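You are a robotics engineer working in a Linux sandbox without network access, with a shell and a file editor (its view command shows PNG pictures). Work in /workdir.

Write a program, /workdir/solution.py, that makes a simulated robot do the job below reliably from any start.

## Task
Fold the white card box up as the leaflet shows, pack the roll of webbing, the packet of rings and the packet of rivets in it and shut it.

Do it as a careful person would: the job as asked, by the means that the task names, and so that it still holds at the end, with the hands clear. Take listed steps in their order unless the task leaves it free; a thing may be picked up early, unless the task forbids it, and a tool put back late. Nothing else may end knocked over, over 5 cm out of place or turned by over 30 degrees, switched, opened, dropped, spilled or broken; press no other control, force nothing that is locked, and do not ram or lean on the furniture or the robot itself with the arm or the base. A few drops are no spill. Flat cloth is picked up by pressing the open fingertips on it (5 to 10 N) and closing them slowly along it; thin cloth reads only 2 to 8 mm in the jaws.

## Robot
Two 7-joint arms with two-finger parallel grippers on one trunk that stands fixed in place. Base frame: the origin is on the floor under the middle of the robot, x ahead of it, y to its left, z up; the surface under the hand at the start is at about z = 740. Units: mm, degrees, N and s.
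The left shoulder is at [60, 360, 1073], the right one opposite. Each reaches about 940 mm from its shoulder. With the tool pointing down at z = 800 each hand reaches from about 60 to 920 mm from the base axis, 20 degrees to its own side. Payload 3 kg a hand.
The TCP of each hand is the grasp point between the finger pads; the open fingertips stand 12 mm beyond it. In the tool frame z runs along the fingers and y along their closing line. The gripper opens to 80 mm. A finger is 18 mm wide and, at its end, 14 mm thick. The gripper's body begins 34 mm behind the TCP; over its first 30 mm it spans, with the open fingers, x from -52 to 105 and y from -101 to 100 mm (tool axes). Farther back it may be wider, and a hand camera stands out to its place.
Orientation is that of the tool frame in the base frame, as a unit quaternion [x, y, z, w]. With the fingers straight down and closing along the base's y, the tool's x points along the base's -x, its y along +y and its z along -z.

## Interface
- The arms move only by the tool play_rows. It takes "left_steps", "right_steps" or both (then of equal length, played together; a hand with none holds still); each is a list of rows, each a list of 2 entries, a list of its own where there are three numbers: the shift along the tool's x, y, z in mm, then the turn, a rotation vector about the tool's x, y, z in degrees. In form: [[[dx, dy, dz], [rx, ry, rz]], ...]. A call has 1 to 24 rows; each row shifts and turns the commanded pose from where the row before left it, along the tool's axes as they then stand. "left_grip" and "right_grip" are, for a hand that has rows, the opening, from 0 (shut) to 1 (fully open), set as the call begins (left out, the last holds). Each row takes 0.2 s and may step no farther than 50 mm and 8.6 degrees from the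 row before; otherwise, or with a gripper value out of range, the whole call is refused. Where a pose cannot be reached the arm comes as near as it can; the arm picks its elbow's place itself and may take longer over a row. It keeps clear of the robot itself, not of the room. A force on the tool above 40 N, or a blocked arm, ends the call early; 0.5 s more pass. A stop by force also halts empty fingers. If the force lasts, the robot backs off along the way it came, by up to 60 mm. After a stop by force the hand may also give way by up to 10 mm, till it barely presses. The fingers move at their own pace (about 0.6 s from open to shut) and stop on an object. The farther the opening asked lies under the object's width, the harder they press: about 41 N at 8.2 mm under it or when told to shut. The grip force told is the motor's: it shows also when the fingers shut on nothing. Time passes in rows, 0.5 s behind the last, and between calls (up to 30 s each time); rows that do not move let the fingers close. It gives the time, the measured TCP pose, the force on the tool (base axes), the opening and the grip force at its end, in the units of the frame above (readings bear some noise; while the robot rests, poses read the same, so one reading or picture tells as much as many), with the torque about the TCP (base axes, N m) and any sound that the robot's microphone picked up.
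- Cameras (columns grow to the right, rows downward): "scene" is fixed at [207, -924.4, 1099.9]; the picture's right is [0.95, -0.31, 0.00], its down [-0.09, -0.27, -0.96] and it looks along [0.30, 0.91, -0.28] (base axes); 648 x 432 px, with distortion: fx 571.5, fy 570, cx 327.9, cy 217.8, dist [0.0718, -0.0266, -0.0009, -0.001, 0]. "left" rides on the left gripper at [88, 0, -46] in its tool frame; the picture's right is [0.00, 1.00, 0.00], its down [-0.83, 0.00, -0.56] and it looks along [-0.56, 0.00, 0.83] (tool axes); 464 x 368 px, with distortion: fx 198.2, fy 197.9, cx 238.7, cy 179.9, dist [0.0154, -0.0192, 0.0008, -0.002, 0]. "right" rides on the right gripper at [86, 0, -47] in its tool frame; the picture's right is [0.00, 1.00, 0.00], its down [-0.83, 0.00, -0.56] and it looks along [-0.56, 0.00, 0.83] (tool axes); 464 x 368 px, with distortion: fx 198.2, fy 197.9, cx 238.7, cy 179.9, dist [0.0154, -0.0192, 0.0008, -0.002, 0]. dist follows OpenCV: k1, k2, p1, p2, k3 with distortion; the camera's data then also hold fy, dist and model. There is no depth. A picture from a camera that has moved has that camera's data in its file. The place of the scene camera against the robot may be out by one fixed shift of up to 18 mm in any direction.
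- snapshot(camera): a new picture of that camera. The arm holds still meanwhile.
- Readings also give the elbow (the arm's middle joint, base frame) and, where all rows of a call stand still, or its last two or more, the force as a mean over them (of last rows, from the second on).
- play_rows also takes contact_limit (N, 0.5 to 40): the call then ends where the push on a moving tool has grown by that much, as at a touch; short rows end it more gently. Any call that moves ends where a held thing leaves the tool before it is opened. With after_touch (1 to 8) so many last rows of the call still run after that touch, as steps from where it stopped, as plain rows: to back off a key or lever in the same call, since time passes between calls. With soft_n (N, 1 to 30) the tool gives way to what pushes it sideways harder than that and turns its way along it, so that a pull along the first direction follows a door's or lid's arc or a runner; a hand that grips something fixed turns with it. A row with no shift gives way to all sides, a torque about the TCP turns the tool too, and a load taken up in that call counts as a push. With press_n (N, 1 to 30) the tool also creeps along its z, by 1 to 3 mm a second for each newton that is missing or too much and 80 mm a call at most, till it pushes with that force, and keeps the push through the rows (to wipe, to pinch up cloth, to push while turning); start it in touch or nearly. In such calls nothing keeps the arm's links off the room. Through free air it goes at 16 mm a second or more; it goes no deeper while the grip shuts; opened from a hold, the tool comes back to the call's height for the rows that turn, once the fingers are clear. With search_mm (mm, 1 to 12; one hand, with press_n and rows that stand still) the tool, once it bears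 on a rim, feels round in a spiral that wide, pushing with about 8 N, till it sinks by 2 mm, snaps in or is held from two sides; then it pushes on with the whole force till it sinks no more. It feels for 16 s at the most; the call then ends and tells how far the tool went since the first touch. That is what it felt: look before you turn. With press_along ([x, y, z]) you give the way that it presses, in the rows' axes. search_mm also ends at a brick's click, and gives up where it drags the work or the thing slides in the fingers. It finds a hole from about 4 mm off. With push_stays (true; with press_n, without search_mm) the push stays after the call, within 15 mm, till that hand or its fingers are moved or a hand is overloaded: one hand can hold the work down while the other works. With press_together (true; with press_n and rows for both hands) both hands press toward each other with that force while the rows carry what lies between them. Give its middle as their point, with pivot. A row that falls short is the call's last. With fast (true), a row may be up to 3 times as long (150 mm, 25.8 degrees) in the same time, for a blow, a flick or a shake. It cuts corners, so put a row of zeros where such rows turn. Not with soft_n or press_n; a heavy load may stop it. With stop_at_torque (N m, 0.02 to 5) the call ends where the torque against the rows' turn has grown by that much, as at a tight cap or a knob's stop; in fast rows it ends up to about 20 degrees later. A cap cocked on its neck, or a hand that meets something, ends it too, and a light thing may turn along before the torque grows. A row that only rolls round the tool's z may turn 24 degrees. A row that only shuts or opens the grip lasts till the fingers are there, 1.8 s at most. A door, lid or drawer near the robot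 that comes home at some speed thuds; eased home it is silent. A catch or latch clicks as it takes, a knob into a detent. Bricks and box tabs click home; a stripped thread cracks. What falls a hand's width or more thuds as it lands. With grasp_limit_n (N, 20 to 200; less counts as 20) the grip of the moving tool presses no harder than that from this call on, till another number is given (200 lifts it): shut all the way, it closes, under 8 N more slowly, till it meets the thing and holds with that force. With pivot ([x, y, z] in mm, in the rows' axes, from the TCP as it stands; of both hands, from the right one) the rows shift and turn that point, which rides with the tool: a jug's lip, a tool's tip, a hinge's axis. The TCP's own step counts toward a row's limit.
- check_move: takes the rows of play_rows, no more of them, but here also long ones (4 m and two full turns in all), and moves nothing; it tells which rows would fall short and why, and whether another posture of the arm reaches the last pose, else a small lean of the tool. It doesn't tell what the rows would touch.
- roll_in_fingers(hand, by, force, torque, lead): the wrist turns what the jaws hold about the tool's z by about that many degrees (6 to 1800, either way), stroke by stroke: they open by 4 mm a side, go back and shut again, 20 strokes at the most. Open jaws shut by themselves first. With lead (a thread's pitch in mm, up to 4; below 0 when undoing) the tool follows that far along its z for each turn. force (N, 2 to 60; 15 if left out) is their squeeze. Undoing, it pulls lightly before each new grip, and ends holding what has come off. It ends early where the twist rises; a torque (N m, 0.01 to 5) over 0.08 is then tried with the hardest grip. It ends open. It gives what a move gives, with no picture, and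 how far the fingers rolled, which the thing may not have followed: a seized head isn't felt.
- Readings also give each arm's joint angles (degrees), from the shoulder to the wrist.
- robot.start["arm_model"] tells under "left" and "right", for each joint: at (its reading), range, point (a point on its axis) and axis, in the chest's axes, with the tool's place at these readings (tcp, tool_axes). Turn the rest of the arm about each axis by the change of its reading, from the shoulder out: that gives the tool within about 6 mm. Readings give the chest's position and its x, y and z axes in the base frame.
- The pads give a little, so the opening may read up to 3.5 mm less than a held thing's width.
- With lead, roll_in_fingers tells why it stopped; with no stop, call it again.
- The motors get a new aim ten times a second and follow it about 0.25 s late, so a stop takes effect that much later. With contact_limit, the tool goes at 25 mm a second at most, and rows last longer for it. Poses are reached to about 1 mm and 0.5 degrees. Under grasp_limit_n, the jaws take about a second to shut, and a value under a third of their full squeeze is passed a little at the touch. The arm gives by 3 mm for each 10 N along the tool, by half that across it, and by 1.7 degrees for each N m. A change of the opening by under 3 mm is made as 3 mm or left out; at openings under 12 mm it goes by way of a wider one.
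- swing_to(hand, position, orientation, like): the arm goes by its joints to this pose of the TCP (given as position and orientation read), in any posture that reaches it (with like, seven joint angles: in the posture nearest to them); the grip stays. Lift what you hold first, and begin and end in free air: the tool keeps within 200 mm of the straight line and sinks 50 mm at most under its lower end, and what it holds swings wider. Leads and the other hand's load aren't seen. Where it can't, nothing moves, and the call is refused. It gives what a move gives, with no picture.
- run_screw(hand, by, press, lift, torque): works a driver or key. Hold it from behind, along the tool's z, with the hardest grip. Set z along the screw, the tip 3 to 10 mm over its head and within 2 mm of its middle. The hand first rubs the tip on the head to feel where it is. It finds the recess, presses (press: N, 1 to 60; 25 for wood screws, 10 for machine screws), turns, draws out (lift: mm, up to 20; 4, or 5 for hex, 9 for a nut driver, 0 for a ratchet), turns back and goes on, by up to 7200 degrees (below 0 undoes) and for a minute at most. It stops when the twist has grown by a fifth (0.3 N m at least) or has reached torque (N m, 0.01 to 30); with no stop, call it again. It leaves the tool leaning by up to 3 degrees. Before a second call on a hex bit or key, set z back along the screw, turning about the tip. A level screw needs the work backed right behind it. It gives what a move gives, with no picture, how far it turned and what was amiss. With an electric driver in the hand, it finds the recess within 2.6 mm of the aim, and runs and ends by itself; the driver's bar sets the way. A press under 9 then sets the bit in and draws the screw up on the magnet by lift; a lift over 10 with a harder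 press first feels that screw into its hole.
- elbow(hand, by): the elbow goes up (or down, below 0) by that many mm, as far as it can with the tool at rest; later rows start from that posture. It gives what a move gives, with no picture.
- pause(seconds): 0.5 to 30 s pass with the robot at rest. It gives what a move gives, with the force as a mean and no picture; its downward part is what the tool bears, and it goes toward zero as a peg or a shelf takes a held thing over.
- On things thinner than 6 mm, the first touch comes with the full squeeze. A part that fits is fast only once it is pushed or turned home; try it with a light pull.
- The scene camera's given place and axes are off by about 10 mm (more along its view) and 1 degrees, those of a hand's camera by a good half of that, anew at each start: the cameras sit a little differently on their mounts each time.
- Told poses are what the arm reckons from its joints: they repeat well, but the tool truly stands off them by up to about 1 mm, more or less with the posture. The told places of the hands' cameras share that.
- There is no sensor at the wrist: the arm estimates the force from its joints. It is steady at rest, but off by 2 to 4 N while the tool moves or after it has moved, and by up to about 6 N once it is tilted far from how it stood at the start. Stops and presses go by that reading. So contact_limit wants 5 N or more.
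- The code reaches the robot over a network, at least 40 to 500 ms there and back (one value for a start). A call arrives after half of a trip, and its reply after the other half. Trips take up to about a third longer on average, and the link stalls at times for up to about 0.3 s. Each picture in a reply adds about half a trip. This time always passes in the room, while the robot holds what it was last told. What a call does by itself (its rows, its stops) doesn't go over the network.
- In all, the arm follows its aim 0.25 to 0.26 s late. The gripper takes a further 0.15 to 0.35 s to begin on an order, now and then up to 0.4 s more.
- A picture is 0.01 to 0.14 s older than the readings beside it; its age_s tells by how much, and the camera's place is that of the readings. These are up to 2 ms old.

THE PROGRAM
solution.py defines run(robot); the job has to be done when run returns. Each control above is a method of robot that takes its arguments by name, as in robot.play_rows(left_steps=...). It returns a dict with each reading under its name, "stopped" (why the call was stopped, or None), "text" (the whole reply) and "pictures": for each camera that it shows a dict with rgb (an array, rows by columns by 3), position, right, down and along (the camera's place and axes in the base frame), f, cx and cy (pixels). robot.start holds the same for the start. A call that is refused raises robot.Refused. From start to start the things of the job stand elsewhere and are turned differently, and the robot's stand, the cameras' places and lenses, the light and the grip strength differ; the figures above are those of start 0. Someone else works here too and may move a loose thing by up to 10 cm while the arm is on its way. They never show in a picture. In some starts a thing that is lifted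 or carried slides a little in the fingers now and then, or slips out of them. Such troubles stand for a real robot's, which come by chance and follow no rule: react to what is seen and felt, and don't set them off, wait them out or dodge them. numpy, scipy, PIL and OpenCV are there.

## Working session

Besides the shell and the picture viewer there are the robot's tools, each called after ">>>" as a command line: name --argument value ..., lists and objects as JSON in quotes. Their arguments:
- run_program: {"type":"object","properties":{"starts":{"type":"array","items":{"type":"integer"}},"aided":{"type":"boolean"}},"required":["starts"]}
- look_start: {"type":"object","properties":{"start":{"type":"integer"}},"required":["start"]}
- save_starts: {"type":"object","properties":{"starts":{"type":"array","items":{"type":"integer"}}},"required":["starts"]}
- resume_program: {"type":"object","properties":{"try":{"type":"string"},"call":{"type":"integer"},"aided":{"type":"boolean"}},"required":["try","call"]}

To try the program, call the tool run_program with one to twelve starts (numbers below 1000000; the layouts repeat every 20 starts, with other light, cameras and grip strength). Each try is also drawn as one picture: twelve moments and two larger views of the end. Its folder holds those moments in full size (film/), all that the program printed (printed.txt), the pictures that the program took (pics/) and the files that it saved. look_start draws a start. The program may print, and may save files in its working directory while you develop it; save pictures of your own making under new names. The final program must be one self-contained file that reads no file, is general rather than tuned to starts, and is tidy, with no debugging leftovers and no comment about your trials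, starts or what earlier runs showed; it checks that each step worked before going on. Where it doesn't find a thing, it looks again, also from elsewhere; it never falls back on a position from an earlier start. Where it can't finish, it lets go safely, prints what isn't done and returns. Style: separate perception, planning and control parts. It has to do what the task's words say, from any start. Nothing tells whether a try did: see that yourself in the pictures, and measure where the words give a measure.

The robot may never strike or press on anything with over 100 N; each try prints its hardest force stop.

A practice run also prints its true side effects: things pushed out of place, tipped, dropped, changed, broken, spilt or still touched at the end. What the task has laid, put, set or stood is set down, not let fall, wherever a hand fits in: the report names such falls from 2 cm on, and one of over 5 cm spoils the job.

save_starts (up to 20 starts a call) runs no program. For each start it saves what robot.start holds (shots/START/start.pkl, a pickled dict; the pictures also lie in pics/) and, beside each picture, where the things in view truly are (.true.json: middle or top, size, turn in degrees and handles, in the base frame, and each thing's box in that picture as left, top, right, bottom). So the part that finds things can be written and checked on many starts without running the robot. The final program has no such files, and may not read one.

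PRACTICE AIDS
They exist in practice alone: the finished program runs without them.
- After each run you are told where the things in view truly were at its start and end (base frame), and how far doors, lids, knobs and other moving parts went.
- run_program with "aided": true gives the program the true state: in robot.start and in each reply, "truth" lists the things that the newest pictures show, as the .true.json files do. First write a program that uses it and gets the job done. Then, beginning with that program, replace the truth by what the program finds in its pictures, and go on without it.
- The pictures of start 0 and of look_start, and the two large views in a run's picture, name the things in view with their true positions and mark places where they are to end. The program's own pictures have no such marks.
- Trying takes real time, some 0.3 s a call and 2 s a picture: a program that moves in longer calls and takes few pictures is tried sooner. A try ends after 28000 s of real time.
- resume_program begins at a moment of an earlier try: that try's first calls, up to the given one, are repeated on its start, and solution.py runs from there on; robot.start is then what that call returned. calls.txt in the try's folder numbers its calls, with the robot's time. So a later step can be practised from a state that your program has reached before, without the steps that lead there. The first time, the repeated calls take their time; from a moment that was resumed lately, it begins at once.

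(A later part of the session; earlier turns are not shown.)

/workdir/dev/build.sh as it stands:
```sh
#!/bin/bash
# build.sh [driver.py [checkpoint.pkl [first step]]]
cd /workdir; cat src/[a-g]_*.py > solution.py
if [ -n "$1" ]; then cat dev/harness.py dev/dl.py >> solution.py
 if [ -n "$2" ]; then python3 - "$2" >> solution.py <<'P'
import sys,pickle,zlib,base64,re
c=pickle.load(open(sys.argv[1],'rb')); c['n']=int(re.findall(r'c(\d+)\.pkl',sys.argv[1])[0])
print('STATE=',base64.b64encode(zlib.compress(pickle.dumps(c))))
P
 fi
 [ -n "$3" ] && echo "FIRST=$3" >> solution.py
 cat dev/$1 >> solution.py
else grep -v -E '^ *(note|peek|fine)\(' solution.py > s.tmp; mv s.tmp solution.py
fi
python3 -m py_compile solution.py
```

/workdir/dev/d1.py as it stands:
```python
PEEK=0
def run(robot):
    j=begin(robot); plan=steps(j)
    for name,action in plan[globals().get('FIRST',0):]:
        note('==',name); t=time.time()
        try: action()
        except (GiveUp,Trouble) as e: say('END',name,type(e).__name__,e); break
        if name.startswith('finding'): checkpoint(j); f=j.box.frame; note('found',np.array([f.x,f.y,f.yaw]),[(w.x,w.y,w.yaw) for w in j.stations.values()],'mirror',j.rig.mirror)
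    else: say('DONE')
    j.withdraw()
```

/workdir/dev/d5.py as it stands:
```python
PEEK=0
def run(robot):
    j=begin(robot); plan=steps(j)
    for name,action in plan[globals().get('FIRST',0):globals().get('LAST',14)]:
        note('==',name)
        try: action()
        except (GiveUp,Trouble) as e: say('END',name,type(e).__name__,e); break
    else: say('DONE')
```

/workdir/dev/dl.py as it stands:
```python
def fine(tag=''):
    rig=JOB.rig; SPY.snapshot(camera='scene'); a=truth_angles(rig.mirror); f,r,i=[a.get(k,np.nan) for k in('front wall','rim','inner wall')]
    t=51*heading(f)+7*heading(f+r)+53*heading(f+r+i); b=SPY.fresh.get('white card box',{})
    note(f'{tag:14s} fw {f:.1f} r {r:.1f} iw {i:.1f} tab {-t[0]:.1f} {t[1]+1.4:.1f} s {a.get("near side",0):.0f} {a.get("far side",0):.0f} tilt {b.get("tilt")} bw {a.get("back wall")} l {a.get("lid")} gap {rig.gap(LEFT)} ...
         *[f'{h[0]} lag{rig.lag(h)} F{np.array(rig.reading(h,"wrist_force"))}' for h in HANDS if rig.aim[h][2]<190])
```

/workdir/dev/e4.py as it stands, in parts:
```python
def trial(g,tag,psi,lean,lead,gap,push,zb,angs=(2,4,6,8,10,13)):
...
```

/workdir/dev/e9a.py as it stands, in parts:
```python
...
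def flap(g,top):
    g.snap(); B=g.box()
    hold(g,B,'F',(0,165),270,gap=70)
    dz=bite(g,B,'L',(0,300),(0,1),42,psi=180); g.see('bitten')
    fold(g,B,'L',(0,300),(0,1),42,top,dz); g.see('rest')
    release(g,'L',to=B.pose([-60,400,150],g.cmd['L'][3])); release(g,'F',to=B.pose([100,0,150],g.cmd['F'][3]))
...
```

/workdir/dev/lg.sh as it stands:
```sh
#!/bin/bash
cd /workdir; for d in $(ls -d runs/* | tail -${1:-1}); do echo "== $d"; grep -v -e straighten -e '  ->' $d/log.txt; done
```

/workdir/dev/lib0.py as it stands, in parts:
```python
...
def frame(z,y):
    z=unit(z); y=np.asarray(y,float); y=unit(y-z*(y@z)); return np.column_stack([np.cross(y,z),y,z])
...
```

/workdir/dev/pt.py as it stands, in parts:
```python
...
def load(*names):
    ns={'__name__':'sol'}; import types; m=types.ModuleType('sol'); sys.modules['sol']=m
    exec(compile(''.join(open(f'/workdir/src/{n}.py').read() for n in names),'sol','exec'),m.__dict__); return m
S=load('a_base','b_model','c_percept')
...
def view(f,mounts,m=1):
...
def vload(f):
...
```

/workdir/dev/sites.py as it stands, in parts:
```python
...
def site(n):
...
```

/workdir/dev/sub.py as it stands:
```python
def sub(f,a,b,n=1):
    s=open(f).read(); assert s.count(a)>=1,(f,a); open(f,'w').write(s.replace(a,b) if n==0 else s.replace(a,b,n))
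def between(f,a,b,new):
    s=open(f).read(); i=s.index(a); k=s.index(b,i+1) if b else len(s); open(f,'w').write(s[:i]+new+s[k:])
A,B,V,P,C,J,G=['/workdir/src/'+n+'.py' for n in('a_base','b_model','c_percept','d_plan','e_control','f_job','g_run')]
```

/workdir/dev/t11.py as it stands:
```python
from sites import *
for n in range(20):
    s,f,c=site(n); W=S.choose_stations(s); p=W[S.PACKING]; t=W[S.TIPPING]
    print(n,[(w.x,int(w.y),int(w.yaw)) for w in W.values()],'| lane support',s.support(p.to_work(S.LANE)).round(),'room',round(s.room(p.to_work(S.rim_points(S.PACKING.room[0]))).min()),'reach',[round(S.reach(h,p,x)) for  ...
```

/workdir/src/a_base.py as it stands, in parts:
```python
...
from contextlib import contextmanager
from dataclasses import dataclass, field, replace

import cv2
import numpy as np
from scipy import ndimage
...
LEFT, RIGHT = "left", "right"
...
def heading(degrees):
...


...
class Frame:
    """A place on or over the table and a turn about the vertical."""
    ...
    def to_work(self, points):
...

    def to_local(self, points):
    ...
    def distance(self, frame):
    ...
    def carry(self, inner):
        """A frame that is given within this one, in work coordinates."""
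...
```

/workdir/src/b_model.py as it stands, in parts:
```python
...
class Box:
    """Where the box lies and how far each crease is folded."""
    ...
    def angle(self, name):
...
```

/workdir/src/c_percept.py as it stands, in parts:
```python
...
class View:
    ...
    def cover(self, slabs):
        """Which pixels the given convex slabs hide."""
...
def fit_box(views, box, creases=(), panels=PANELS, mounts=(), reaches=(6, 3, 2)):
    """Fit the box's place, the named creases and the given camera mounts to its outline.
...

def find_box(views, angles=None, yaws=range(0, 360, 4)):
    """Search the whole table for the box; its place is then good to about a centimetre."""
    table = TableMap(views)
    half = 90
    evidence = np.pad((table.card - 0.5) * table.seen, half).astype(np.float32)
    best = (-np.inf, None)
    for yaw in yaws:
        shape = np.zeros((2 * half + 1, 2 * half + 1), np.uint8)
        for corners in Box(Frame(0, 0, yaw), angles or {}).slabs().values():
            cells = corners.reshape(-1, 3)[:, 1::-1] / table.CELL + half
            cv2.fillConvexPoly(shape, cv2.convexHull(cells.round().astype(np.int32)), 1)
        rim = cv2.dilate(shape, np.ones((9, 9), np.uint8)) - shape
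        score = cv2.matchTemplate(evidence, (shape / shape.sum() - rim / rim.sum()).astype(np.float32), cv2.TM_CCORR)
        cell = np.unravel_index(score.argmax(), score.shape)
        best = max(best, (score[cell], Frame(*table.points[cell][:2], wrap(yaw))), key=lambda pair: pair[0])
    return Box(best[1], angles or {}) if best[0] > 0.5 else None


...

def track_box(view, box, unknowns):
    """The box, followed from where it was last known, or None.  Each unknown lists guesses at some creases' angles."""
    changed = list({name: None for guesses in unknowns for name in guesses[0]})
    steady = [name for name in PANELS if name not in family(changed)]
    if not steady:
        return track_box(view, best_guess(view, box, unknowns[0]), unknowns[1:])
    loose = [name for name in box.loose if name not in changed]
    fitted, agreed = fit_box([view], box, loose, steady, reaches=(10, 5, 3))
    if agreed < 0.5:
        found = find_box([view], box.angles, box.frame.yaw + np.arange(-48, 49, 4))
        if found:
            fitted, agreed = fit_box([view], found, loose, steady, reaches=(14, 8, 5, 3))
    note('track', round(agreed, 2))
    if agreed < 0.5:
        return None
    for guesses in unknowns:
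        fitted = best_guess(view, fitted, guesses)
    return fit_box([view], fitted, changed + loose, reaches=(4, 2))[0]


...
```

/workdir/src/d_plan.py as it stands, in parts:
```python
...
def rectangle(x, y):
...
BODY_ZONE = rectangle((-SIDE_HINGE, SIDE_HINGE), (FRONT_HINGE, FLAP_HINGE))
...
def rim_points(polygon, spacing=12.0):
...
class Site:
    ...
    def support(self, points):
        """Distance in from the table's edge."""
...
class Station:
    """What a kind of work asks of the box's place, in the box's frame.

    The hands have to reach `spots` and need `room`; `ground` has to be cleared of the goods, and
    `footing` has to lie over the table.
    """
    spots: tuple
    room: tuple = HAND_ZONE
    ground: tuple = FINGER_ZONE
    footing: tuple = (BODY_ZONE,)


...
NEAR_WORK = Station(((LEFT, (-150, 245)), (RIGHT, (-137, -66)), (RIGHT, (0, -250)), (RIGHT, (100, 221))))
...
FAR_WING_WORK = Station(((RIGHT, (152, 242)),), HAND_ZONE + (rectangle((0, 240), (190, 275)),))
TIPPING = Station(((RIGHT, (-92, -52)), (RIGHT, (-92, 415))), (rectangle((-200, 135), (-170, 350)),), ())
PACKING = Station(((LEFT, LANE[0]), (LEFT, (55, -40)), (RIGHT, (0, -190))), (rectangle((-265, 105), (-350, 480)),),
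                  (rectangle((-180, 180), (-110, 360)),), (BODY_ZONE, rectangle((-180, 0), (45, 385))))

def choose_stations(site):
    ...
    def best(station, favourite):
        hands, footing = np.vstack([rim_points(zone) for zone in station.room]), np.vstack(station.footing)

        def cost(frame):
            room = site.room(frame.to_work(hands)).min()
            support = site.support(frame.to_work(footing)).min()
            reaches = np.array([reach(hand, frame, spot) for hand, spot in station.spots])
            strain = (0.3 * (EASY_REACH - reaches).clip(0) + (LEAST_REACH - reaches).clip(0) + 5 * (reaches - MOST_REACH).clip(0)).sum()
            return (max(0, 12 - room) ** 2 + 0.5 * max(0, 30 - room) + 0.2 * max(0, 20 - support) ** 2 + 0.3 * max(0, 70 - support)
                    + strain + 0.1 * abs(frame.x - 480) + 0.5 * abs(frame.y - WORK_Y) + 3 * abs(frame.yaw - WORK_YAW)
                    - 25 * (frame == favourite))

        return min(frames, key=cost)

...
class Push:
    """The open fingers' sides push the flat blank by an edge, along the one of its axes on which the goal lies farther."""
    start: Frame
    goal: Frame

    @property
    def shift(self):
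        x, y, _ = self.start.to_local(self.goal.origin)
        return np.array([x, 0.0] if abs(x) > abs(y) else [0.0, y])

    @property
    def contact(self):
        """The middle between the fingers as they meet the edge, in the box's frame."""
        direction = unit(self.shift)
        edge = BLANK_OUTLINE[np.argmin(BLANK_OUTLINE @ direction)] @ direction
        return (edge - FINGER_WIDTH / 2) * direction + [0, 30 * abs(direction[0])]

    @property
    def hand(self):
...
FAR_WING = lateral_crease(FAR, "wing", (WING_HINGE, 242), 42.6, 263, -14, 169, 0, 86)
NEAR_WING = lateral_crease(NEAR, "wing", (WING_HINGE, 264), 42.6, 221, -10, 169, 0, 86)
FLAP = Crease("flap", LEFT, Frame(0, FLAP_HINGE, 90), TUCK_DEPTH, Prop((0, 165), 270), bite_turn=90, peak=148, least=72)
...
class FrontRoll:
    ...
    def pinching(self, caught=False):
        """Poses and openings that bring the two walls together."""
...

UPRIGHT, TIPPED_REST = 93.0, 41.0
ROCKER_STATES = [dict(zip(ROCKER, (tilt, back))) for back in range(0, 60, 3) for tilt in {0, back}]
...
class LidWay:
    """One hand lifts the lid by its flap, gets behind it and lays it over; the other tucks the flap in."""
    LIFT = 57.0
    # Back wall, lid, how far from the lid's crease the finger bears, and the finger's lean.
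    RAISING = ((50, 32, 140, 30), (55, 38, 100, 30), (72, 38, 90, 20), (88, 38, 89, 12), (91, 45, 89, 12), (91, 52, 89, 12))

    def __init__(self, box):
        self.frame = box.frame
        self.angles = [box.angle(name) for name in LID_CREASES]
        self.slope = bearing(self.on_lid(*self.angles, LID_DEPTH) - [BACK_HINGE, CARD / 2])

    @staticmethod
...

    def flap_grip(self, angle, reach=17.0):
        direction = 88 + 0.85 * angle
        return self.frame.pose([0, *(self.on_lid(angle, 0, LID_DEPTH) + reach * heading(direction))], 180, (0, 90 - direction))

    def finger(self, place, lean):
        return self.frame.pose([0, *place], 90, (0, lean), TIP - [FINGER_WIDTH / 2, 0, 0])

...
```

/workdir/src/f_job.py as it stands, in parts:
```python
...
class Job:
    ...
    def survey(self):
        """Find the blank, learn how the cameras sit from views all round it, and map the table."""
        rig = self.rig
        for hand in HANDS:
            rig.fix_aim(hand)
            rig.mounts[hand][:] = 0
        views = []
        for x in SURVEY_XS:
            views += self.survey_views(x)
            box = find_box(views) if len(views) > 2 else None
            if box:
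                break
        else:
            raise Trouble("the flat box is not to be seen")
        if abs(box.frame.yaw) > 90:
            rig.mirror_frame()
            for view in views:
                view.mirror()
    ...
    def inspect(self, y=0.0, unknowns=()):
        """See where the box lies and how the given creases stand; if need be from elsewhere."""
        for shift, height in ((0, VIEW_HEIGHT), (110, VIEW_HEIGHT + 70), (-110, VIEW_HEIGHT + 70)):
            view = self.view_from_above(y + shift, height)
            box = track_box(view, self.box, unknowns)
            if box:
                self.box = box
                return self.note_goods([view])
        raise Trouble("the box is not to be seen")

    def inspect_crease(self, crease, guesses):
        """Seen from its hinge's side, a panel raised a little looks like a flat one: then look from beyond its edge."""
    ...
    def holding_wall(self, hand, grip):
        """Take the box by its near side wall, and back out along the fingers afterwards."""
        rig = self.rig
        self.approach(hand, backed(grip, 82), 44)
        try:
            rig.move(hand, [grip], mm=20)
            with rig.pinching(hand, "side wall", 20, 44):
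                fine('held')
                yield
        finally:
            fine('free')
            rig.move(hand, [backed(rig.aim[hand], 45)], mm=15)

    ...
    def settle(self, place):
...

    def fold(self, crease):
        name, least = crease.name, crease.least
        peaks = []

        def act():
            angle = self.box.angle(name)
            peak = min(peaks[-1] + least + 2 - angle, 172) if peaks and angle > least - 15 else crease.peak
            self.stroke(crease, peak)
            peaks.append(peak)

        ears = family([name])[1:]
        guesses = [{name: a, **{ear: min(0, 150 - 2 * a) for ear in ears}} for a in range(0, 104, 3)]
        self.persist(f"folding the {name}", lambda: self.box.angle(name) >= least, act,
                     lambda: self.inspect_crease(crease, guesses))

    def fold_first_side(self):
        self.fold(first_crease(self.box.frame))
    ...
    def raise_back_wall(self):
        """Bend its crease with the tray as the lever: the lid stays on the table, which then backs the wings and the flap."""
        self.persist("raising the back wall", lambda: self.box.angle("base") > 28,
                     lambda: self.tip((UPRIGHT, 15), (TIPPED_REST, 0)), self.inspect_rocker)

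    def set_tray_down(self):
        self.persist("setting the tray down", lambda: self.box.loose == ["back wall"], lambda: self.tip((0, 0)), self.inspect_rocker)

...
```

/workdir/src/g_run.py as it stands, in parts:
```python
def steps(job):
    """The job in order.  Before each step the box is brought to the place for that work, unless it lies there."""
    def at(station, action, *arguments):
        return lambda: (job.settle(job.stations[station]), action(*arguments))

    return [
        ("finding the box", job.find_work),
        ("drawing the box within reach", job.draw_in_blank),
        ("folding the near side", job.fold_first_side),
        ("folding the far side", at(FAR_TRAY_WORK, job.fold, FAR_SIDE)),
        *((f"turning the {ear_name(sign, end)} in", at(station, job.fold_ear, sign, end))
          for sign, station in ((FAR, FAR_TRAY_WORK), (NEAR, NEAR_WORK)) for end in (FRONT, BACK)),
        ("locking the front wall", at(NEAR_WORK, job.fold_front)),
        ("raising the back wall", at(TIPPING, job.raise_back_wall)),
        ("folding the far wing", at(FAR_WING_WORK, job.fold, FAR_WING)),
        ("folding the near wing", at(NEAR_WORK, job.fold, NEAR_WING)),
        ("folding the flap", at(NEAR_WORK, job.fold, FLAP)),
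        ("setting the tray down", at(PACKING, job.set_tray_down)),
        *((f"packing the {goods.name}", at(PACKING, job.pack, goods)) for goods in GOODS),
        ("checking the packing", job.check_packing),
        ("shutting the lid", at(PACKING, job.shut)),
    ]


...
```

```bash
cd /workdir/dev; cat > p4.py <<'E'
from sub import *
sub(P,'''    The hands have to reach `spots` and need `room`; `ground` has to be cleared of the goods, and
    `footing` has to lie over the table.
''','''    The hands have to reach `spots` and need `room`, `ground` has to be cleared of the goods, and the
    `lane` along which these are carried has to lie over the table.
''')
sub(P,"    footing: tuple = (BODY_ZONE,)","    lane: tuple = ((0, 0),)")
sub(P,"(BODY_ZONE, rectangle((-180, 0), (45, 385))))","LANE)")
sub(P,"hands, footing = np.vstack([rim_points(zone) for zone in station.room]), np.vstack(station.footing)","hands = np.vstack([rim_points(zone) for zone in station.room])")
sub(P,"            support = site.support(frame.to_work(footing)).min()\n","            support = site.support(frame.to_work(BODY_ZONE)).min()\n            overhang = max(0, 20 - support, 35 - site.support(frame.to_work(station.lane)).min())\n")
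sub(P,"0.2 * max(0, 20 - support) ** 2","0.2 * overhang ** 2")
sub(P,"(LEFT, (55, -40))","(LEFT, (45, -30))")
between(P,'    def flap_grip','    def finger(self','')
sub(P,'''    """One hand lifts the lid by its flap, gets behind it and lays it over; the other tucks the flap in."""
    LIFT = 57.0
''','''    """One hand gets behind the lid and lays it over; the other tucks the flap in."""
''')
E
python3 p4.py; python3 t11.py; cd ..; sed -i 's/globals().get(.LAST.,14)/globals().get("LAST",19)/' dev/d5.py; bash dev/build.sh d5.py runs/099_start0/c239.pkl 9
```

```text
0 [(470, -105, -10), (470, -105, -10), (445, -105, -5), (470, -105, -10), (505, -105, -10)] | lane support [90. 31.] room 21 reach [359, 698, 418] [380, 784]
1 [(440, -105, -5), (375, -105, -5), (345, -105, -10), (440, -105, -5), (465, -105, -10)] | lane support [150.  91.] room 29 reach [320, 671, 378] [354, 750]
2 [(500, -105, -10), (500, -105, -10), (455, -105, -10), (480, -105, -10), (500, -105, -10)] | lane support [85. 26.] room 121 reach [354, 694, 413] [389, 789]
3 [(485, -105, -5), (485, -105, -5), (440, -105, -5), (485, -105, -5), (510, -105, -10)] | lane support [91. 36.] room 45 reach [364, 701, 422] [391, 771]
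4 [(465, -105, -10), (465, -105, -10), (420, -105, -10), (465, -105, -10), (465, -105, -10)] | lane support [98. 39.] room 98 reach [320, 671, 378] [376, 782]
5 [(405, -105, -10), (375, -105, -10), (345, -105, -5), (405, -105, -10), (460, -105, -10)] | lane support [145.  86.] room 29 reach [315, 667, 373] [329, 754]
6 [(425, -105, -5), (380, -105, -10), (345, -105, -10), (425, -105, -5), (435, -105, -10)] | lane support [120.  61.] room 17 reach [290, 651, 349] [342, 744]
7 [(550, -105, -10), (550, -105, -10), (505, -105, -10), (505, -120, -10), (550, -105, -10)] | lane support [87. 28.] room 114 reach [403, 730, 462] [402, 790]
8 [(535, -105, -10), (495, -105, -10), (490, -105, -5), (505, -120, -10), (560, -105, -10)] | lane support [97. 38.] room 77 reach [413, 737, 472] [402, 790]
9 [(450, -105, -10), (370, -105, -10), (375, -105, -10), (450, -105, -10), (450, -105, -10)] | lane support [135.  76.] room 81 reach [305, 661, 363] [364, 775]
10 [(460, -105, -5), (400, -105, -10), (365, -105, -10), (460, -105, -5), (490, -105, -10)] | lane support [175. 116.] room 30 reach [344, 687, 403] [370, 759]
11 [(460, -105, -5), (395, -105, -5), (395, -105, -5), (460, -105, -5), (480, -105, -10)] | lane support [117.  58.] room 27 reach [334, 681, 393] [370, 759]
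12 [(500, -105, -10), (500, -105, -10), (460, -105, -10), (480, -105, -10), (500, -105, -10)] | lane support [81. 26.] room 118 reach [354, 694, 413] [389, 789]
13 [(475, -105, -10), (430, -105, -10), (410, -105, -10), (475, -105, -10), (475, -105, -10)] | lane support [108.  49.] room 97 reach [329, 677, 388] [384, 787]
14 [(465, -105, -5), (410, -105, -10), (395, -105, -5), (465, -105, -5), (490, -105, -10)] | lane support [123.  64.] room 28 reach [344, 687, 403] [374, 761]
15 [(480, -105, -10), (480, -105, -10), (445, -105, -10), (480, -105, -10), (510, -105, -10)] | lane support [95. 36.] room 46 reach [364, 701, 422] [389, 789]
16 [(415, -105, -5), (415, -105, -5), (350, -105, -10), (415, -105, -5), (425, -105, -10)] | lane support [110.  51.] room 15 reach [280, 645, 339] [334, 740]
17 [(500, -105, -10), (500, -105, -10), (460, -105, -10), (480, -105, -10), (500, -105, -10)] | lane support [85. 26.] room 56 reach [354, 694, 413] [389, 789]
18 [(445, -105, -10), (415, -105, -10), (395, -105, -5), (445, -105, -10), (495, -105, -10)] | lane support [128.  69.] room 29 reach [349, 691, 408] [360, 772]
19 [(590, -140, -10), (600, -105, -10), (585, -225, -5), (605, -165, -5), (655, -70, -10)] | lane support [92. 37.] room 94 reach [505, 788, 571] [474, 787]
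```

>>> resume_program --try "099_start0" --call 239 --aided true

```text
start 0: the program ran to its end; ended at 1338 s after 292 calls; force stops 0; side effects: none; picture: runs/112_start0/film.png
truly, at the start (base frame, mm): white card box middle [493.0, -49.0, 741.0], turned 0.0 degrees; roll of webbing middle [401.0, -391.0, 750.0], turned 9.0 degrees; white card box inside top [493.0, -48.0, 743.0], turned 0.0 degrees; packet of rings middle [683.0, -334.0, 750.0], turned 109.0 degrees; packet of rivets middle [546.0, 404.0, 750.0], turned -165.0 degrees; white card box lid middle [493.0, 170.0, 741.0], turned to 0.0 degrees (shut 90.0, open 0.0); white card box back wall middle [493.0, 63.0, 741.0], turned to -0.0 degrees (shut 90.0, open 0.0); white card box right lid wing middle [600.0, 173.0, 741.0], turned to 0.0 degrees (shut 90.0, open 0.0); white card box right back ear middle [610.0, 62.0, 741.0], turned to 0.0 degrees (shut 90.0, open 0.0); white card box left lid wing middle [386.0, 173.0, 741.0], turned to 0.0 degrees (shut 90.0, open 0.0); white card box lid flap middle [494.0, 272.0, 741.0], turned to 0.0 degrees (shut 90.0, open 0.0); white card box left back ear middle [376.0, 63.0, 741.0], turned to 0.0 degrees (shut 90.0, open 0.0); white card box inner wall middle [492.0, -219.0, 741.0], turned to -0.0 degrees (shut 90.0, open 0.0); white card box right side middle [610.0, -50.0, 741.0], turned to 0.0 degrees (shut 90.0, open 0.0); white card box wall top middle [492.0, -191.0, 741.0], turned to -0.0 degrees (shut 90.0, open 0.0); white card box front wall middle [493.0, -162.0, 741.0], turned to -0.0 degrees (shut 90.0, open 0.0)
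truly, at the end (base frame, mm): white card box middle [503.0, -109.0, 741.0], turned -10.0 degrees; roll of webbing middle [463.0, -110.0, 753.0], turned -31.0 degrees; white card box inside top [503.0, -107.0, 743.0], turned -10.0 degrees; packet of rings middle [512.0, -57.0, 753.0], turned -10.0 degrees; packet of rivets middle [537.0, -136.0, 753.0], turned 170.0 degrees; white card box lid middle [504.0, -104.0, 789.0], turned to 92.5 degrees (shut 90.0, open 0.0); white card box right lid wing middle [587.0, -121.0, 769.0], turned to 96.4 degrees (shut 90.0, open 0.0); white card box right side middle [593.0, -125.0, 767.0], turned to 89.5 degrees (shut 90.0, open 0.0); white card box wall top middle [489.0, -191.0, 793.0], turned to 78.8 degrees (shut 90.0, open 0.0); white card box right back ear middle [580.0, -38.0, 767.0], turned to 89.6 degrees (shut 90.0, open 0.0); white card box inner wall middle [489.0, -187.0, 769.0], turned to 100.2 degrees (shut 90.0, open 0.0); white card box lid flap middle [490.0, -184.0, 765.0], turned to 87.7 degrees (shut 90.0, open 0.0); white card box back wall middle [518.0, -23.0, 767.0], turned to 89.7 degrees (shut 90.0, open 0.0); white card box front wall middle [488.0, -194.0, 767.0], turned to 89.6 degrees (shut 90.0, open 0.0); white card box left lid wing middle [417.0, -91.0, 769.0], turned to 88.0 degrees (shut 90.0, open 0.0); white card box left back ear middle [455.0, -16.0, 767.0], turned to 89.6 degrees (shut 90.0, open 0.0)
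truly, parts that move: white card box lid turns from 90 (shut) to 0 (open) degrees: 0 at the start, -1 to 92.5 on the way, 92.5 at the end; white card box back wall turns from 90 (shut) to 0 (open) degrees: -0 at the start, -0 to 90.5 on the way, 89.7 at the end; white card box right lid wing turns from 90 (shut) to 0 (open) degrees: 0 at the start, 0 to 170.5 on the way, 96.4 at the end; white card box right back ear turns from 90 (shut) to 0 (open) degrees: 0 at the start, 0 to 90.1 on the way, 89.6 at the end; white card box left lid wing turns from 90 (shut) to 0 (open) degrees: 0 at the start, 0 to 165 on the way, 88 at the end; white card box lid flap turns from 90 (shut) to 0 (open) degrees: 0 at the start, 0 to 144.9 on the way, 87.7 at the end; white card box left back ear turns from 90 (shut) to 0 (open) degrees: 0 at the start, 0 to 90.1 on the way, 89.6 at the end; white card box inner wall turns from 90 (shut) to 0 (open) degrees: -0 at the start, -0 to 100.2 on the way, 100.2 at the end
DONE
```

```bash
cd /workdir; bash dev/lg.sh | cut -c1-230
```

```text
== runs/112_start0
[239] == raising the back wall
[243] approach 0.77 [-0.9  1.1  0. ] -0.1
[246] held           fw 89.5 r 79.6 iw 99.5 tab 7.7 0.7 s 90 89 tilt 0 bw 0.0 l -0.0 gap 69.6 2.8 g 21.0 clicks 0 r lag[ 0.2 -0.4  0.1] F[-2.8  0.4 -1.3]
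[249] tipped         fw 89.5 r 79.5 iw 99.5 tab 7.8 0.8 s 90 89 tilt 86 bw 86.2 l -0.1 gap 69.6 2.8 g 20.7 clicks 0 r lag[-0.1  1.7  4.8] F[0.3 5.6 8.6]
[253] tipped         fw 89.5 r 79.5 iw 99.6 tab 7.7 0.7 s 90 89 tilt 34 bw 35.3 l -0.6 gap 69.6 2.8 g 21.2 clicks 0 r lag[-0.2  0.7  1.4] F[-1.7  3.6 -2.3]
[255] free           fw 89.5 r 79.5 iw 99.6 tab 7.7 0.7 s 90 89 tilt 0 bw 36.0 l -1.0 gap 69.6 44.0 g 0.2 clicks 0 r lag[0.2 0.7 0.9] F[-2.5  2.7 -2.6]
[260] track 0.76
[260] inspect t=664 box 467.8 -90.0 -10.4 err 0.8 1.0 0.6 | est b=0 bw=36 | true fbe=87 r=80 bw=36 fs=89 fw=90 iw=100 nbe=88
[264] approach 0.88 [-0.1  0.   0. ] -0.0
[267] held           fw 89.5 r 79.5 iw 99.6 tab 7.7 0.7 s 90 89 tilt 0 bw 35.9 l -1.0 gap 69.6 2.8 g 21.2 clicks 0 r lag[-0.5 -0.5  0.1] F[-1.5  1.1 -0.3]
[270] tipped         fw 89.5 r 79.4 iw 99.6 tab 7.8 0.8 s 90 89 tilt 92 bw 90.5 l 1.2 gap 69.6 2.8 g 20.9 clicks 0 r lag[-1.1 -0.7  2.3] F[-1.2  6.3  0.4]
[274] tipped         fw 89.5 r 79.4 iw 99.7 tab 7.7 0.8 s 90 89 tilt 40 bw 39.7 l -0.2 gap 69.6 2.8 g 21.1 clicks 0 r lag[-0.7 -2.3 -0.6] F[-2.2  1.4 -3.3]
[276] free           fw 89.5 r 79.4 iw 99.7 tab 7.7 0.8 s 90 89 tilt 39 bw 39.0 l -0.4 gap 69.6 43.8 g 0.0 clicks 0 r lag[-0.9 -2.1 -0.5] F[-2.1  0.2 -2.7]
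[281] track 0.92
[281] inspect t=732 box 465.7 -88.1 -10.3 err 0.0 1.9 -0.3 | est b=37 bw=38 | true ns=90 bw=39 b=39
[281] == folding the far wing
[285] approach 0.86 [ 0.7 -0.8  0. ] 0.1
[288] held           fw 89.5 r 79.4 iw 99.7 tab 7.7 0.8 s 90 89 tilt 38 bw 38.8 l -0.5 gap 69.6 2.8 g 21.3 clicks 0 r lag[ 0.1 -0.3  0.1] F[-2.8  1.6 -1.1]
[291] free           fw 89.5 r 79.4 iw 99.7 tab 7.7 0.8 s 90 89 tilt 38 bw 38.9 l -0.5 gap 69.6 43.8 g 0.0 clicks 0 r lag[ 0.2 -0.   0.6] F[-1.4  1.6 -0.4]
[296] approach 0.83 [-1.2  0.9  0. ] 0.0
[303] bite far wing dz 0.50 z 0.9 then 2.5 resisted 4.8
[304]    left 6.0
[318] track 0.84
[318] inspect t=827 box 439.1 -104.2 -5.7 err 0.0 2.1 0.3 | est b=37 bw=37 fwg=85 | true fwg=86 nfe=90
[322] approach 0.85 [-0.5  0.5  0. ] -0.0
[339] track 0.83
[339] inspect t=883 box 438.8 -104.1 -5.7 err -0.3 2.2 0.3 | est b=37 bw=37 fwg=96 | true fwg=97
[339] == folding the near wing
[343] approach 0.84 [ 0.8 -0.9  0. ] 0.1
[346] held           fw 89.6 r 79.2 iw 99.9 tab 7.7 0.8 s 90 89 tilt 38 bw 37.9 l -0.5 gap 69.6 2.8 g 20.9 clicks 0 r lag[ 0.2 -0.   0. ] F[-1.5  2.2 -1.7]
[349] free           fw 89.6 r 79.2 iw 99.9 tab 7.7 0.8 s 90 89 tilt 37 bw 37.7 l -0.5 gap 69.6 43.6 g 0.1 clicks 0 r lag[ 1.   0.1 -0.2] F[-2.1  2.5 -2.8]
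[354] approach 0.91 [0.3 0.6 0. ] -0.1
[367] bite near wing dz 0.16 z 0.3 then 0.1 resisted 4.5
[368]    left 3.1
[382] track 0.8
[382] inspect t=985 box 466.6 -103.3 -11.4 err -0.1 1.8 -0.4 | est b=36 bw=35 nwg=87 | true nwg=88
[382] == folding the flap
[386] approach 0.71 [-0.6 -2.   0. ] -0.2
[393] bite flap dz 0.03 z 0.9 then 0.5 resisted 3.8
[394]    left 5.2
[407] track 0.78
[407] inspect t=1048 box 466.2 -104.4 -11.5 err -0.2 2.6 0.5 | est b=35 bw=35 fp=78 | true fp=76
[407] == setting the tray down
[411] approach 0.85 [ 0.1 -1.3  0. ] -0.0
[414] held           fw 89.6 r 79.0 iw 100.1 tab 7.7 0.8 s 90 89 tilt 37 bw 37.1 l -0.5 gap 0.0 2.8 g 21.3 clicks 0 r lag[-0.1 -0.1 -0.2] F[-1.2  3.3 -1.7]
[417] free           fw 89.6 r 79.0 iw 100.1 tab 7.7 0.8 s 90 89 tilt 37 bw 37.4 l -0.6 gap 0.0 44.2 g 0.0 clicks 0 r lag[-0.3 -0.5  0.3] F[-3.5  0.  -4.2]
[422] approach 0.9 [-1.1 -1.   0. ] -0.1
[425] held           fw 89.6 r 79.0 iw 100.1 tab 7.7 0.8 s 90 89 tilt 37 bw 37.4 l -0.6 gap 0.0 2.8 g 21.1 clicks 0 r lag[-0.1 -0.7  0.4] F[-2.4  1.1 -0.8]
[427] tipped         fw 89.6 r 79.0 iw 100.1 tab 7.7 0.8 s 90 89 tilt 1 bw 36.8 l -0.7 gap 0.0 2.8 g 21.3 clicks 0 r lag[-0.7  0.  -0. ] F[-2.1 -1.3  1.4]
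[429] free           fw 89.6 r 79.0 iw 100.1 tab 7.7 0.8 s 90 89 tilt 0 bw 36.9 l -0.8 gap 0.0 44.4 g 0.1 clicks 0 r lag[-0.9 -0.3 -0.5] F[-1.4  1.1 -0.9]
[435] track 0.68
[435] inspect t=1109 box 503.0 -104.7 -9.8 err 0.0 1.3 0.2 | est b=0 bw=36 | true b=0
[435] == packing the roll of webbing
[443] picked roll of webbing 52.8 52 Frame(x=np.float64(407.88266657586973), y=np.float64(-462.53147864589346), yaw=np.float64(-0.5873450436528651), z=0.0) 0.5
[443] carry [[-33, -369, 15], [-41, -325, 15], [-48, -281, 16], [-56, -237, 16], [-63, -194, 16], [-58, -151, 67], [-53, -108, 69], [-47, -66, 69], [-42, -23, 70]]
[446] approach 0.6 [1.3 0.8 0. ] 0.1
[452] rides 0.0 0
[454] == packing the packet of rings
[466] picked packet of rings 45.2 46 Frame(x=np.float64(683.5433681044082), y=np.float64(-333.34238274902), yaw=np.float64(108.62838625639226), z=0.0) 0.4
[466] carry [[217, -195, 15], [178, -173, 15], [140, -151, 16], [101, -129, 68], [62, -108, 68], [24, -86, 68], [17, -45, 69], [10, -3, 68], [2, 38, 69]]
[469] approach 0.47 [-0.3 -0.1  0. ] -1.0
[474] == packing the packet of rivets
[486] picked packet of rivets 39.2 40 Frame(x=np.float64(545.395825454086), y=np.float64(406.10059221719547), yaw=np.float64(14.146235687428883), z=0.0) 0.8
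[486] carry [[-45, 511, 15], [-74, 479, 16], [-102, 448, 16], [-131, 416, 17], [-160, 385, 18], [-160, 341, 18], [-160, 296, 18], [-160, 252, 18], [-160, 208, 18], [-160, 163, 18], [-160, 119, 18], [-160, 75, 18], [-146, 40, 67], 
[490] approach 0.74 [-2.9  1.1  0. ] 0.2
[495] == checking the packing
[499] == shutting the lid
[527] fit_shut 0.6887417218543046 [np.float64(90.7), np.float64(92.0)]
[531] fit_shut 0.84 [np.float64(89.9), np.float64(92.0)]
```

View /workdir/runs/112_start0/film.png

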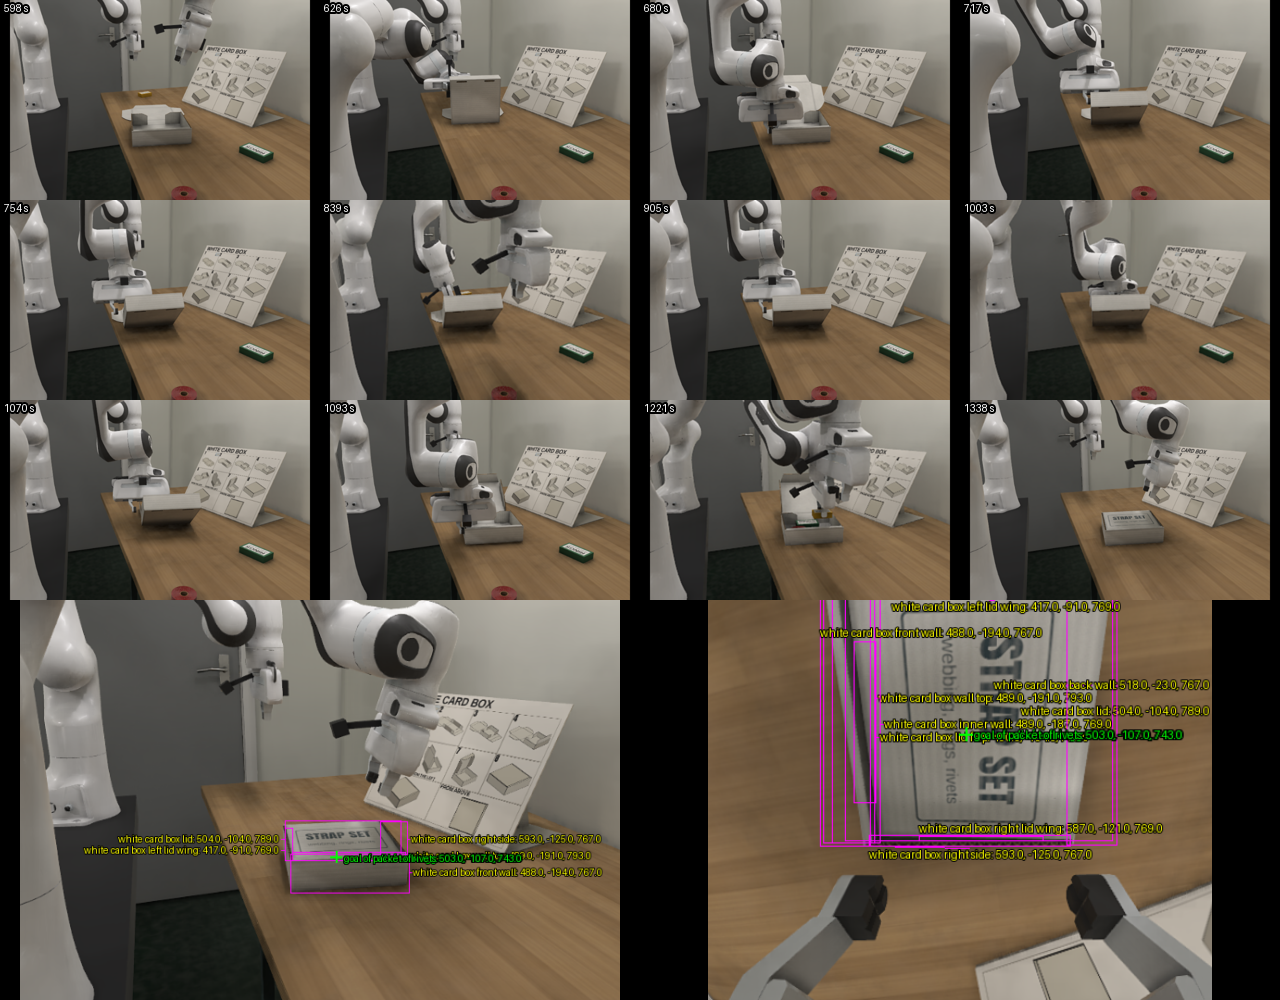

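```bash
cd /workdir/dev; cat > p5.py <<'E'
from sub import *
sub(J,'rig.pinching(hand, "side wall", 20, 44)','rig.pinching(hand, "side wall", 45, 44)')
sub(P,"UPRIGHT, TIPPED_REST = 93.0, 41.0","UPRIGHT, TIPPED_REST = 93.0, 42.0")
sub(B,'''    @property
    def loose(self):''','''    @property
    def tipped(self):
        return self.angle("base") > 25

    @property
    def loose(self):''')
sub(J,'''        """See where the box lies and how the given creases stand; if need be from elsewhere."""
''','''        """See where the box lies and how the given creases stand; if need be from elsewhere.  A tipped tray may have rocked back."""
        if self.box.tipped and ROCKER_STATES not in unknowns:
            unknowns = [ROCKER_STATES, *unknowns]
''')
sub(J,'lambda: self.box.angle("base") > 28,\n','lambda: self.box.tipped,\n')
sub(J,'''    def fold(self, crease):
        name, least = crease.name, crease.least
        peaks = []

        def act():
''','''    def fold(self, crease, prepare=None):
        name, least = crease.name, crease.least
        peaks = []

        def act():
            if prepare:
                prepare()
''')
sub(J,'''                     lambda: self.inspect_crease(crease, guesses))

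    def fold_first''','''                     lambda: self.inspect_crease(crease, guesses), tries=5)

    def fold_first''')
sub(J,'''        """Bend its crease with the tray as the lever: the lid stays on the table, which then backs the wings and the flap."""
''','''        """Bend its crease with the tray as the lever: the lid stays on the table, which then backs the wings and the flap."""
        if not self.box.tipped:
            self.settle(self.stations[TIPPING])
''')
sub(J,'''    def set_tray_down(self):''','''    def fold_on_lid(self, crease, station):
        self.fold(crease, lambda: (self.raise_back_wall(), self.settle(self.stations[station])))

    def set_tray_down(self):''')
sub(G,'at(TIPPING, job.raise_back_wall)','job.raise_back_wall')
between(G,'        ("folding the far wing"','        ("setting the tray down"','''        *((f"folding the {crease.name}", partial(job.fold_on_lid, crease, station))
          for crease, station in ((FAR_WING, FAR_WING_WORK), (NEAR_WING, NEAR_WORK), (FLAP, NEAR_WORK))),
''')
sub(A,'from dataclasses import dataclass, field, replace\n','from dataclasses import dataclass, field, replace\nfrom functools import partial\nfrom itertools import product\n')

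sub(V,'''def find_box(views, angles=None, yaws=range(0, 360, 4)):
    """Search the whole table for the box; its place is then good to about a centimetre."""''','''def find_blank(views):
    """Search the whole table for the flat box; its place is then good to about a centimetre."""''')
sub(V,"    for yaw in yaws:\n        shape = np.zeros","    for yaw in range(0, 360, 4):\n        shape = np.zeros")
sub(V,"Box(Frame(0, 0, yaw), angles or {})","Box(Frame(0, 0, yaw))")
sub(V,"return Box(best[1], angles or {}) if","return Box(best[1]) if")
sub(J,"find_box(views)","find_blank(views)")
sub(V,'''def track_box(''','''def relocate(view, box):
    """The box at that place near its last one where it covers the most white."""
    evidence = (view.card - 0.5) * view.usable
    slabs, frame = [box.frame.to_local(corners) for corners in box.slabs().values()], box.frame
    for shift, turn, count in ((30, 11, 4), (10, 4, 2), (4, 1.5, 1)):
        steps = product(range(-count, count + 1), repeat=3)
        frame = max((frame.carry(Frame(*np.multiply(step, (shift, shift, turn)))) for step in steps),
                    key=lambda trial: (evidence * view.cover(map(trial.to_work, slabs))).sum())
    return replace(box, frame=frame)


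def track_box(''')
sub(V,'''        found = find_box([view], box.angles, box.frame.yaw + np.arange(-48, 49, 4))
        if found:
            fitted, agreed = fit_box([view], found, loose, steady, reaches=(14, 8, 5, 3))
''','''        fitted, agreed = fit_box([view], relocate(view, box), loose, steady, reaches=(10, 5, 3))
''')
E
python3 p5.py; cat pt.py; sed -n 1,40p t8.py
```

```text
import pickle,sys,time,json,numpy as np
np.set_printoptions(precision=2,suppress=True,linewidth=200)
def load(*names):
    ns={'__name__':'sol'}; import types; m=types.ModuleType('sol'); sys.modules['sol']=m
    exec(compile(''.join(open(f'/workdir/src/{n}.py').read() for n in names),'sol','exec'),m.__dict__); return m
S=load('a_base','b_model','c_percept')
from scipy.spatial.transform import Rotation as Rot
def pose_of(rep,k,m=1):
    M=np.diag([1.,m,1]); p=M@np.array(rep[k+'_position'],float)-[0,0,740]; R=M@Rot.from_quat(rep[k+'_orientation']).as_matrix()@M
    u=-R[:,2]; t=np.hypot(*u[:2]); l=u[:2]/max(t,1e-9)*np.degrees(np.arctan2(t,u[2]))
    x=S.rotation([-l[1],l[0],0]).T@R[:,0]; return np.r_[p,S.bearing(x),l]
def view(f,mounts,m=1):
    p,t,rep=pickle.load(open(f,'rb'))
    if 'left_position' not in rep:
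        n=f.split('/')[-1][:-4]; k='left' if n[0]=='l' or n[1]=='L' else 'right'
        R=np.array([p['right'],p['down'],p['along']]).T@np.array([[0,1,0],[-.828,0,-.561],[-.561,0,.828]])
        rep={k+'_position':p['position']-R@[86,0,-46],k+'_orientation':Rot.from_matrix(R).as_quat(),k+'_finger_gap':80 if n in('l1','r1','cL0','cF0') else 0}
    else: k=min(('left','right'),key=lambda k:np.linalg.norm(np.array(rep[k+'_position'])-p['position']))
    v=S.View(p,pose_of(rep,k,m),rep[k+'_finger_gap'],m,mounts[k]); v.truth={x['name']:x for x in (t.get('things',t) if isinstance(t,dict) else t or [])}; return v
def draw(v,box=None,sc=2,reach=3):
    import cv2
    im=v.rgb.copy(); im[~v.usable]*=.5; im=cv2.resize(im.astype(np.uint8),None,fx=sc,fy=sc,interpolation=cv2.INTER_CUBIC)
    if box:
        for c in box.slabs().values(): cv2.polylines(im,[(((v.project(c[1])+.5)*sc-.5)*16).astype(np.int32)],True,(0,120,255),1,cv2.LINE_AA,4)
        for p in S.match_outline(v,box,reach).found: cv2.circle(im,tuple(((p+.5)*sc-.5).round().astype(int)),1,(255,0,0),-1)
    return im
def save(ims,cols,name='a'):
    from PIL import Image
    h,w=ims[0].shape[:2]; G=np.zeros((h*((len(ims)+cols-1)//cols),w*cols,3),np.uint8)
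    for k,i in enumerate(ims): G[k//cols*h:k//cols*h+i.shape[0],k%cols*w:k%cols*w+i.shape[1]]=i
    Image.fromarray(G).save(f'/workdir/view/{name}.png')
def vload(f):
    d=pickle.load(open(f,'rb')); v=S.View(d['pic'],d['pose'],d['gap'],d['mirror'],d['mount']); v.d=d
    v.box=d['box'] and S.Box(S.Frame(*d['box'][:3]),d['box'][3]); v.true=d['angles']; return v
from sites import *
for n in range(20):
    s,f,c=site(n); W=S.choose_stations(s); w=W[S.NEAR_WORK]
    print(n,'edge near tray',round(float(s.support(w.to_work([(0,0)]))[0])),'room far',round(float(s.room(w.to_work(S.rim_points(S.rectangle((0,1),(-200,330))))).min())),{k:np.round(v[:2]).astype(int).tolist() for k,v in c['loose'].items()})
```

```bash
cd /workdir/dev; cat > t12.py <<'E'
from pt import *
import glob
rng=np.random.default_rng(0); S.note=lambda *a:None
for run in ('112_start0','101_start8','103_start4'):
  for c in sorted(glob.glob(f'/workdir/runs/{run}/c[0-9]*.pkl'))[::(1 if run[:3]=='112' else 2)]:
    f=c.replace('/c','/v')
    try: v=vload(f)
    except FileNotFoundError: continue
    b=pickle.load(open(c,'rb'))['box']; true=S.Box(S.Frame(*b[:3]),b[3]); out=[]
    for k in range(3):
        d=S.heading(rng.uniform(0,360))*rng.uniform(40,100); t=time.time()
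        r=S.track_box(v,S.Box(true.frame.carry(S.Frame(*d,rng.uniform(-30,30))),b[3]),())
        out.append(r and (round(r.frame.distance(true.frame),1),round(r.frame.yaw-true.frame.yaw,1)))
    print(run,f[-8:],[o and tuple(map(float,o)) for o in out],f'{time.time()-t:.1f}s')
E
python3 t12.py
```

```text
112_start0 v260.pkl [(0.0, -0.0), (0.0, 0.0), (0.0, 0.0)] 0.6s
112_start0 v281.pkl [(0.0, -0.0), (0.0, -0.0), (0.0, -0.0)] 0.6s
112_start0 v318.pkl [(0.0, -0.0), (0.0, -0.0), (0.0, -0.0)] 0.6s
112_start0 v339.pkl [(0.0, 0.0), (0.0, 0.0), (0.0, 0.0)] 0.7s
112_start0 v382.pkl [(0.0, 0.0), (0.0, 0.0), (0.0, 0.0)] 0.6s
112_start0 v407.pkl [(0.0, 0.0), (0.0, 0.0), (0.0, 0.0)] 0.7s
112_start0 v435.pkl [(0.0, 0.0), (0.0, 0.0), (0.0, 0.0)] 0.7s
101_start8 v110.pkl [(0.0, 0.0), (0.0, 0.0), (0.0, 0.0)] 0.6s
101_start8 v147.pkl [(0.0, 0.0), (0.0, 0.0), (0.0, 0.0)] 0.6s
101_start8 v192.pkl [(0.0, 0.0), (0.0, 0.0), (0.0, 0.0)] 0.7s
101_start8 v356.pkl [(0.0, -0.0), (0.0, -0.0), (0.0, -0.0)] 0.7s
101_start8 v416.pkl [(0.0, -0.0), (0.0, -0.0), (0.0, -0.0)] 0.6s
101_start8 v464.pkl [(0.0, -0.0), (0.0, -0.0), (0.0, -0.0)] 0.6s
101_start8 v577.pkl [(0.0, -0.0), (0.0, -0.0), (0.0, -0.0)] 0.7s
103_start4 v102.pkl [(0.0, 0.0), (0.0, 0.0), (0.0, 0.0)] 0.6s
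103_start4 v139.pkl [(0.0, -0.0), (0.0, -0.0), (0.0, -0.0)] 0.6s
103_start4 v175.pkl [(0.0, -0.0), (0.0, -0.0), (0.0, -0.0)] 0.6s
103_start4 v276.pkl [(0.7, -0.1), (0.7, -0.1), (0.7, -0.1)] 0.8s
103_start4 v370.pkl [(0.0, -0.0), (0.0, -0.0), (0.0, -0.0)] 0.7s
103_start4 v427.pkl [(0.0, -0.0), (0.0, -0.0), (0.0, -0.0)] 0.7s
103_start4 v475.pkl [(0.0, 0.0), (0.0, 0.0), (0.0, 0.0)] 0.7s
```

```bash
cd /workdir/dev; cat > p6.py <<'E'
from sub import *
between(V,'def relocate','def track_box','''def relocate(view, box, span):
    """The box at that place, within `span` of its last one, where it covers the most white."""
    evidence = (view.card - 0.5) * view.usable
    slabs, frame = [box.frame.to_local(corners) for corners in box.slabs().values()], box.frame
    for far, step, turns in ((span, 30, range(-44, 45, 11)), (20, 10, range(-8, 9, 4)), (4, 4, (-1.5, 0, 1.5))):
        shifts = range(-far, far + 1, step)
        frame = max((frame.carry(Frame(*change)) for change in product(shifts, shifts, turns)),
                    key=lambda trial: (evidence * view.cover(map(trial.to_work, slabs))).sum())
    return replace(box, frame=frame)


''')
sub(V,'''    if agreed < 0.5:
        fitted, agreed = fit_box([view], relocate(view, box), loose, steady, reaches=(10, 5, 3))
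''','''    for span in (120, 270):
        if agreed < 0.5:
            fitted, agreed = fit_box([view], relocate(view, box, span), loose, steady, reaches=(10, 5, 3))
''')
E
python3 p6.py; sed -i 's/rng.uniform(40,100)/rng.uniform(100,250)/' t12.py; python3 t12.py; cd ..; bash dev/build.sh d1.py
```

```text
112_start0 v260.pkl [(0.0, -0.0), (0.0, 0.0), (0.0, 0.0)] 0.7s
112_start0 v281.pkl [(0.0, -0.0), (0.0, -0.0), (0.0, -0.0)] 2.7s
112_start0 v318.pkl [(0.0, -0.0), (0.0, -0.0), (0.0, -0.0)] 2.6s
112_start0 v339.pkl [(0.0, 0.0), (0.0, 0.0), (0.0, 0.0)] 2.7s
112_start0 v382.pkl [(0.0, 0.0), (0.0, 0.0), (0.0, 0.0)] 0.7s
112_start0 v407.pkl [(0.0, 0.0), (0.0, -0.0), (0.0, 0.0)] 2.5s
112_start0 v435.pkl [(0.0, 0.0), (0.0, 0.0), (0.0, 0.0)] 0.6s
101_start8 v110.pkl [(0.0, 0.0), (0.0, 0.0), (0.0, 0.0)] 2.6s
101_start8 v147.pkl [(0.0, 0.0), (0.0, 0.0), (0.0, 0.0)] 0.6s
101_start8 v192.pkl [(0.0, 0.0), (0.0, 0.0), (0.0, 0.0)] 0.7s
101_start8 v356.pkl [(0.0, -0.0), (0.0, -0.0), (0.0, -0.0)] 2.8s
101_start8 v416.pkl [(0.0, -0.0), (0.0, -0.0), (0.0, 0.0)] 0.7s
101_start8 v464.pkl [(0.0, -0.0), (0.0, -0.0), (0.0, -0.0)] 0.7s
101_start8 v577.pkl [(0.0, -0.0), (0.0, -0.0), (0.0, -0.0)] 0.7s
103_start4 v102.pkl [(0.0, 0.0), (0.0, 0.0), (0.0, 0.0)] 0.6s
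103_start4 v139.pkl [(0.0, -0.0), (0.0, -0.0), (0.0, -0.0)] 2.8s
103_start4 v175.pkl [(0.0, -0.0), (0.0, -0.0), (0.0, -0.0)] 0.7s
103_start4 v276.pkl [(0.7, -0.1), (0.7, -0.1), (0.7, -0.1)] 0.7s
103_start4 v370.pkl [(0.0, -0.0), (0.0, -0.0), (0.0, -0.0)] 0.7s
103_start4 v427.pkl [(0.0, -0.0), (0.0, -0.0), (0.0, -0.0)] 3.0s
103_start4 v475.pkl [(0.0, 0.0), (0.0, 0.0), (0.0, 0.0)] 2.9s
```

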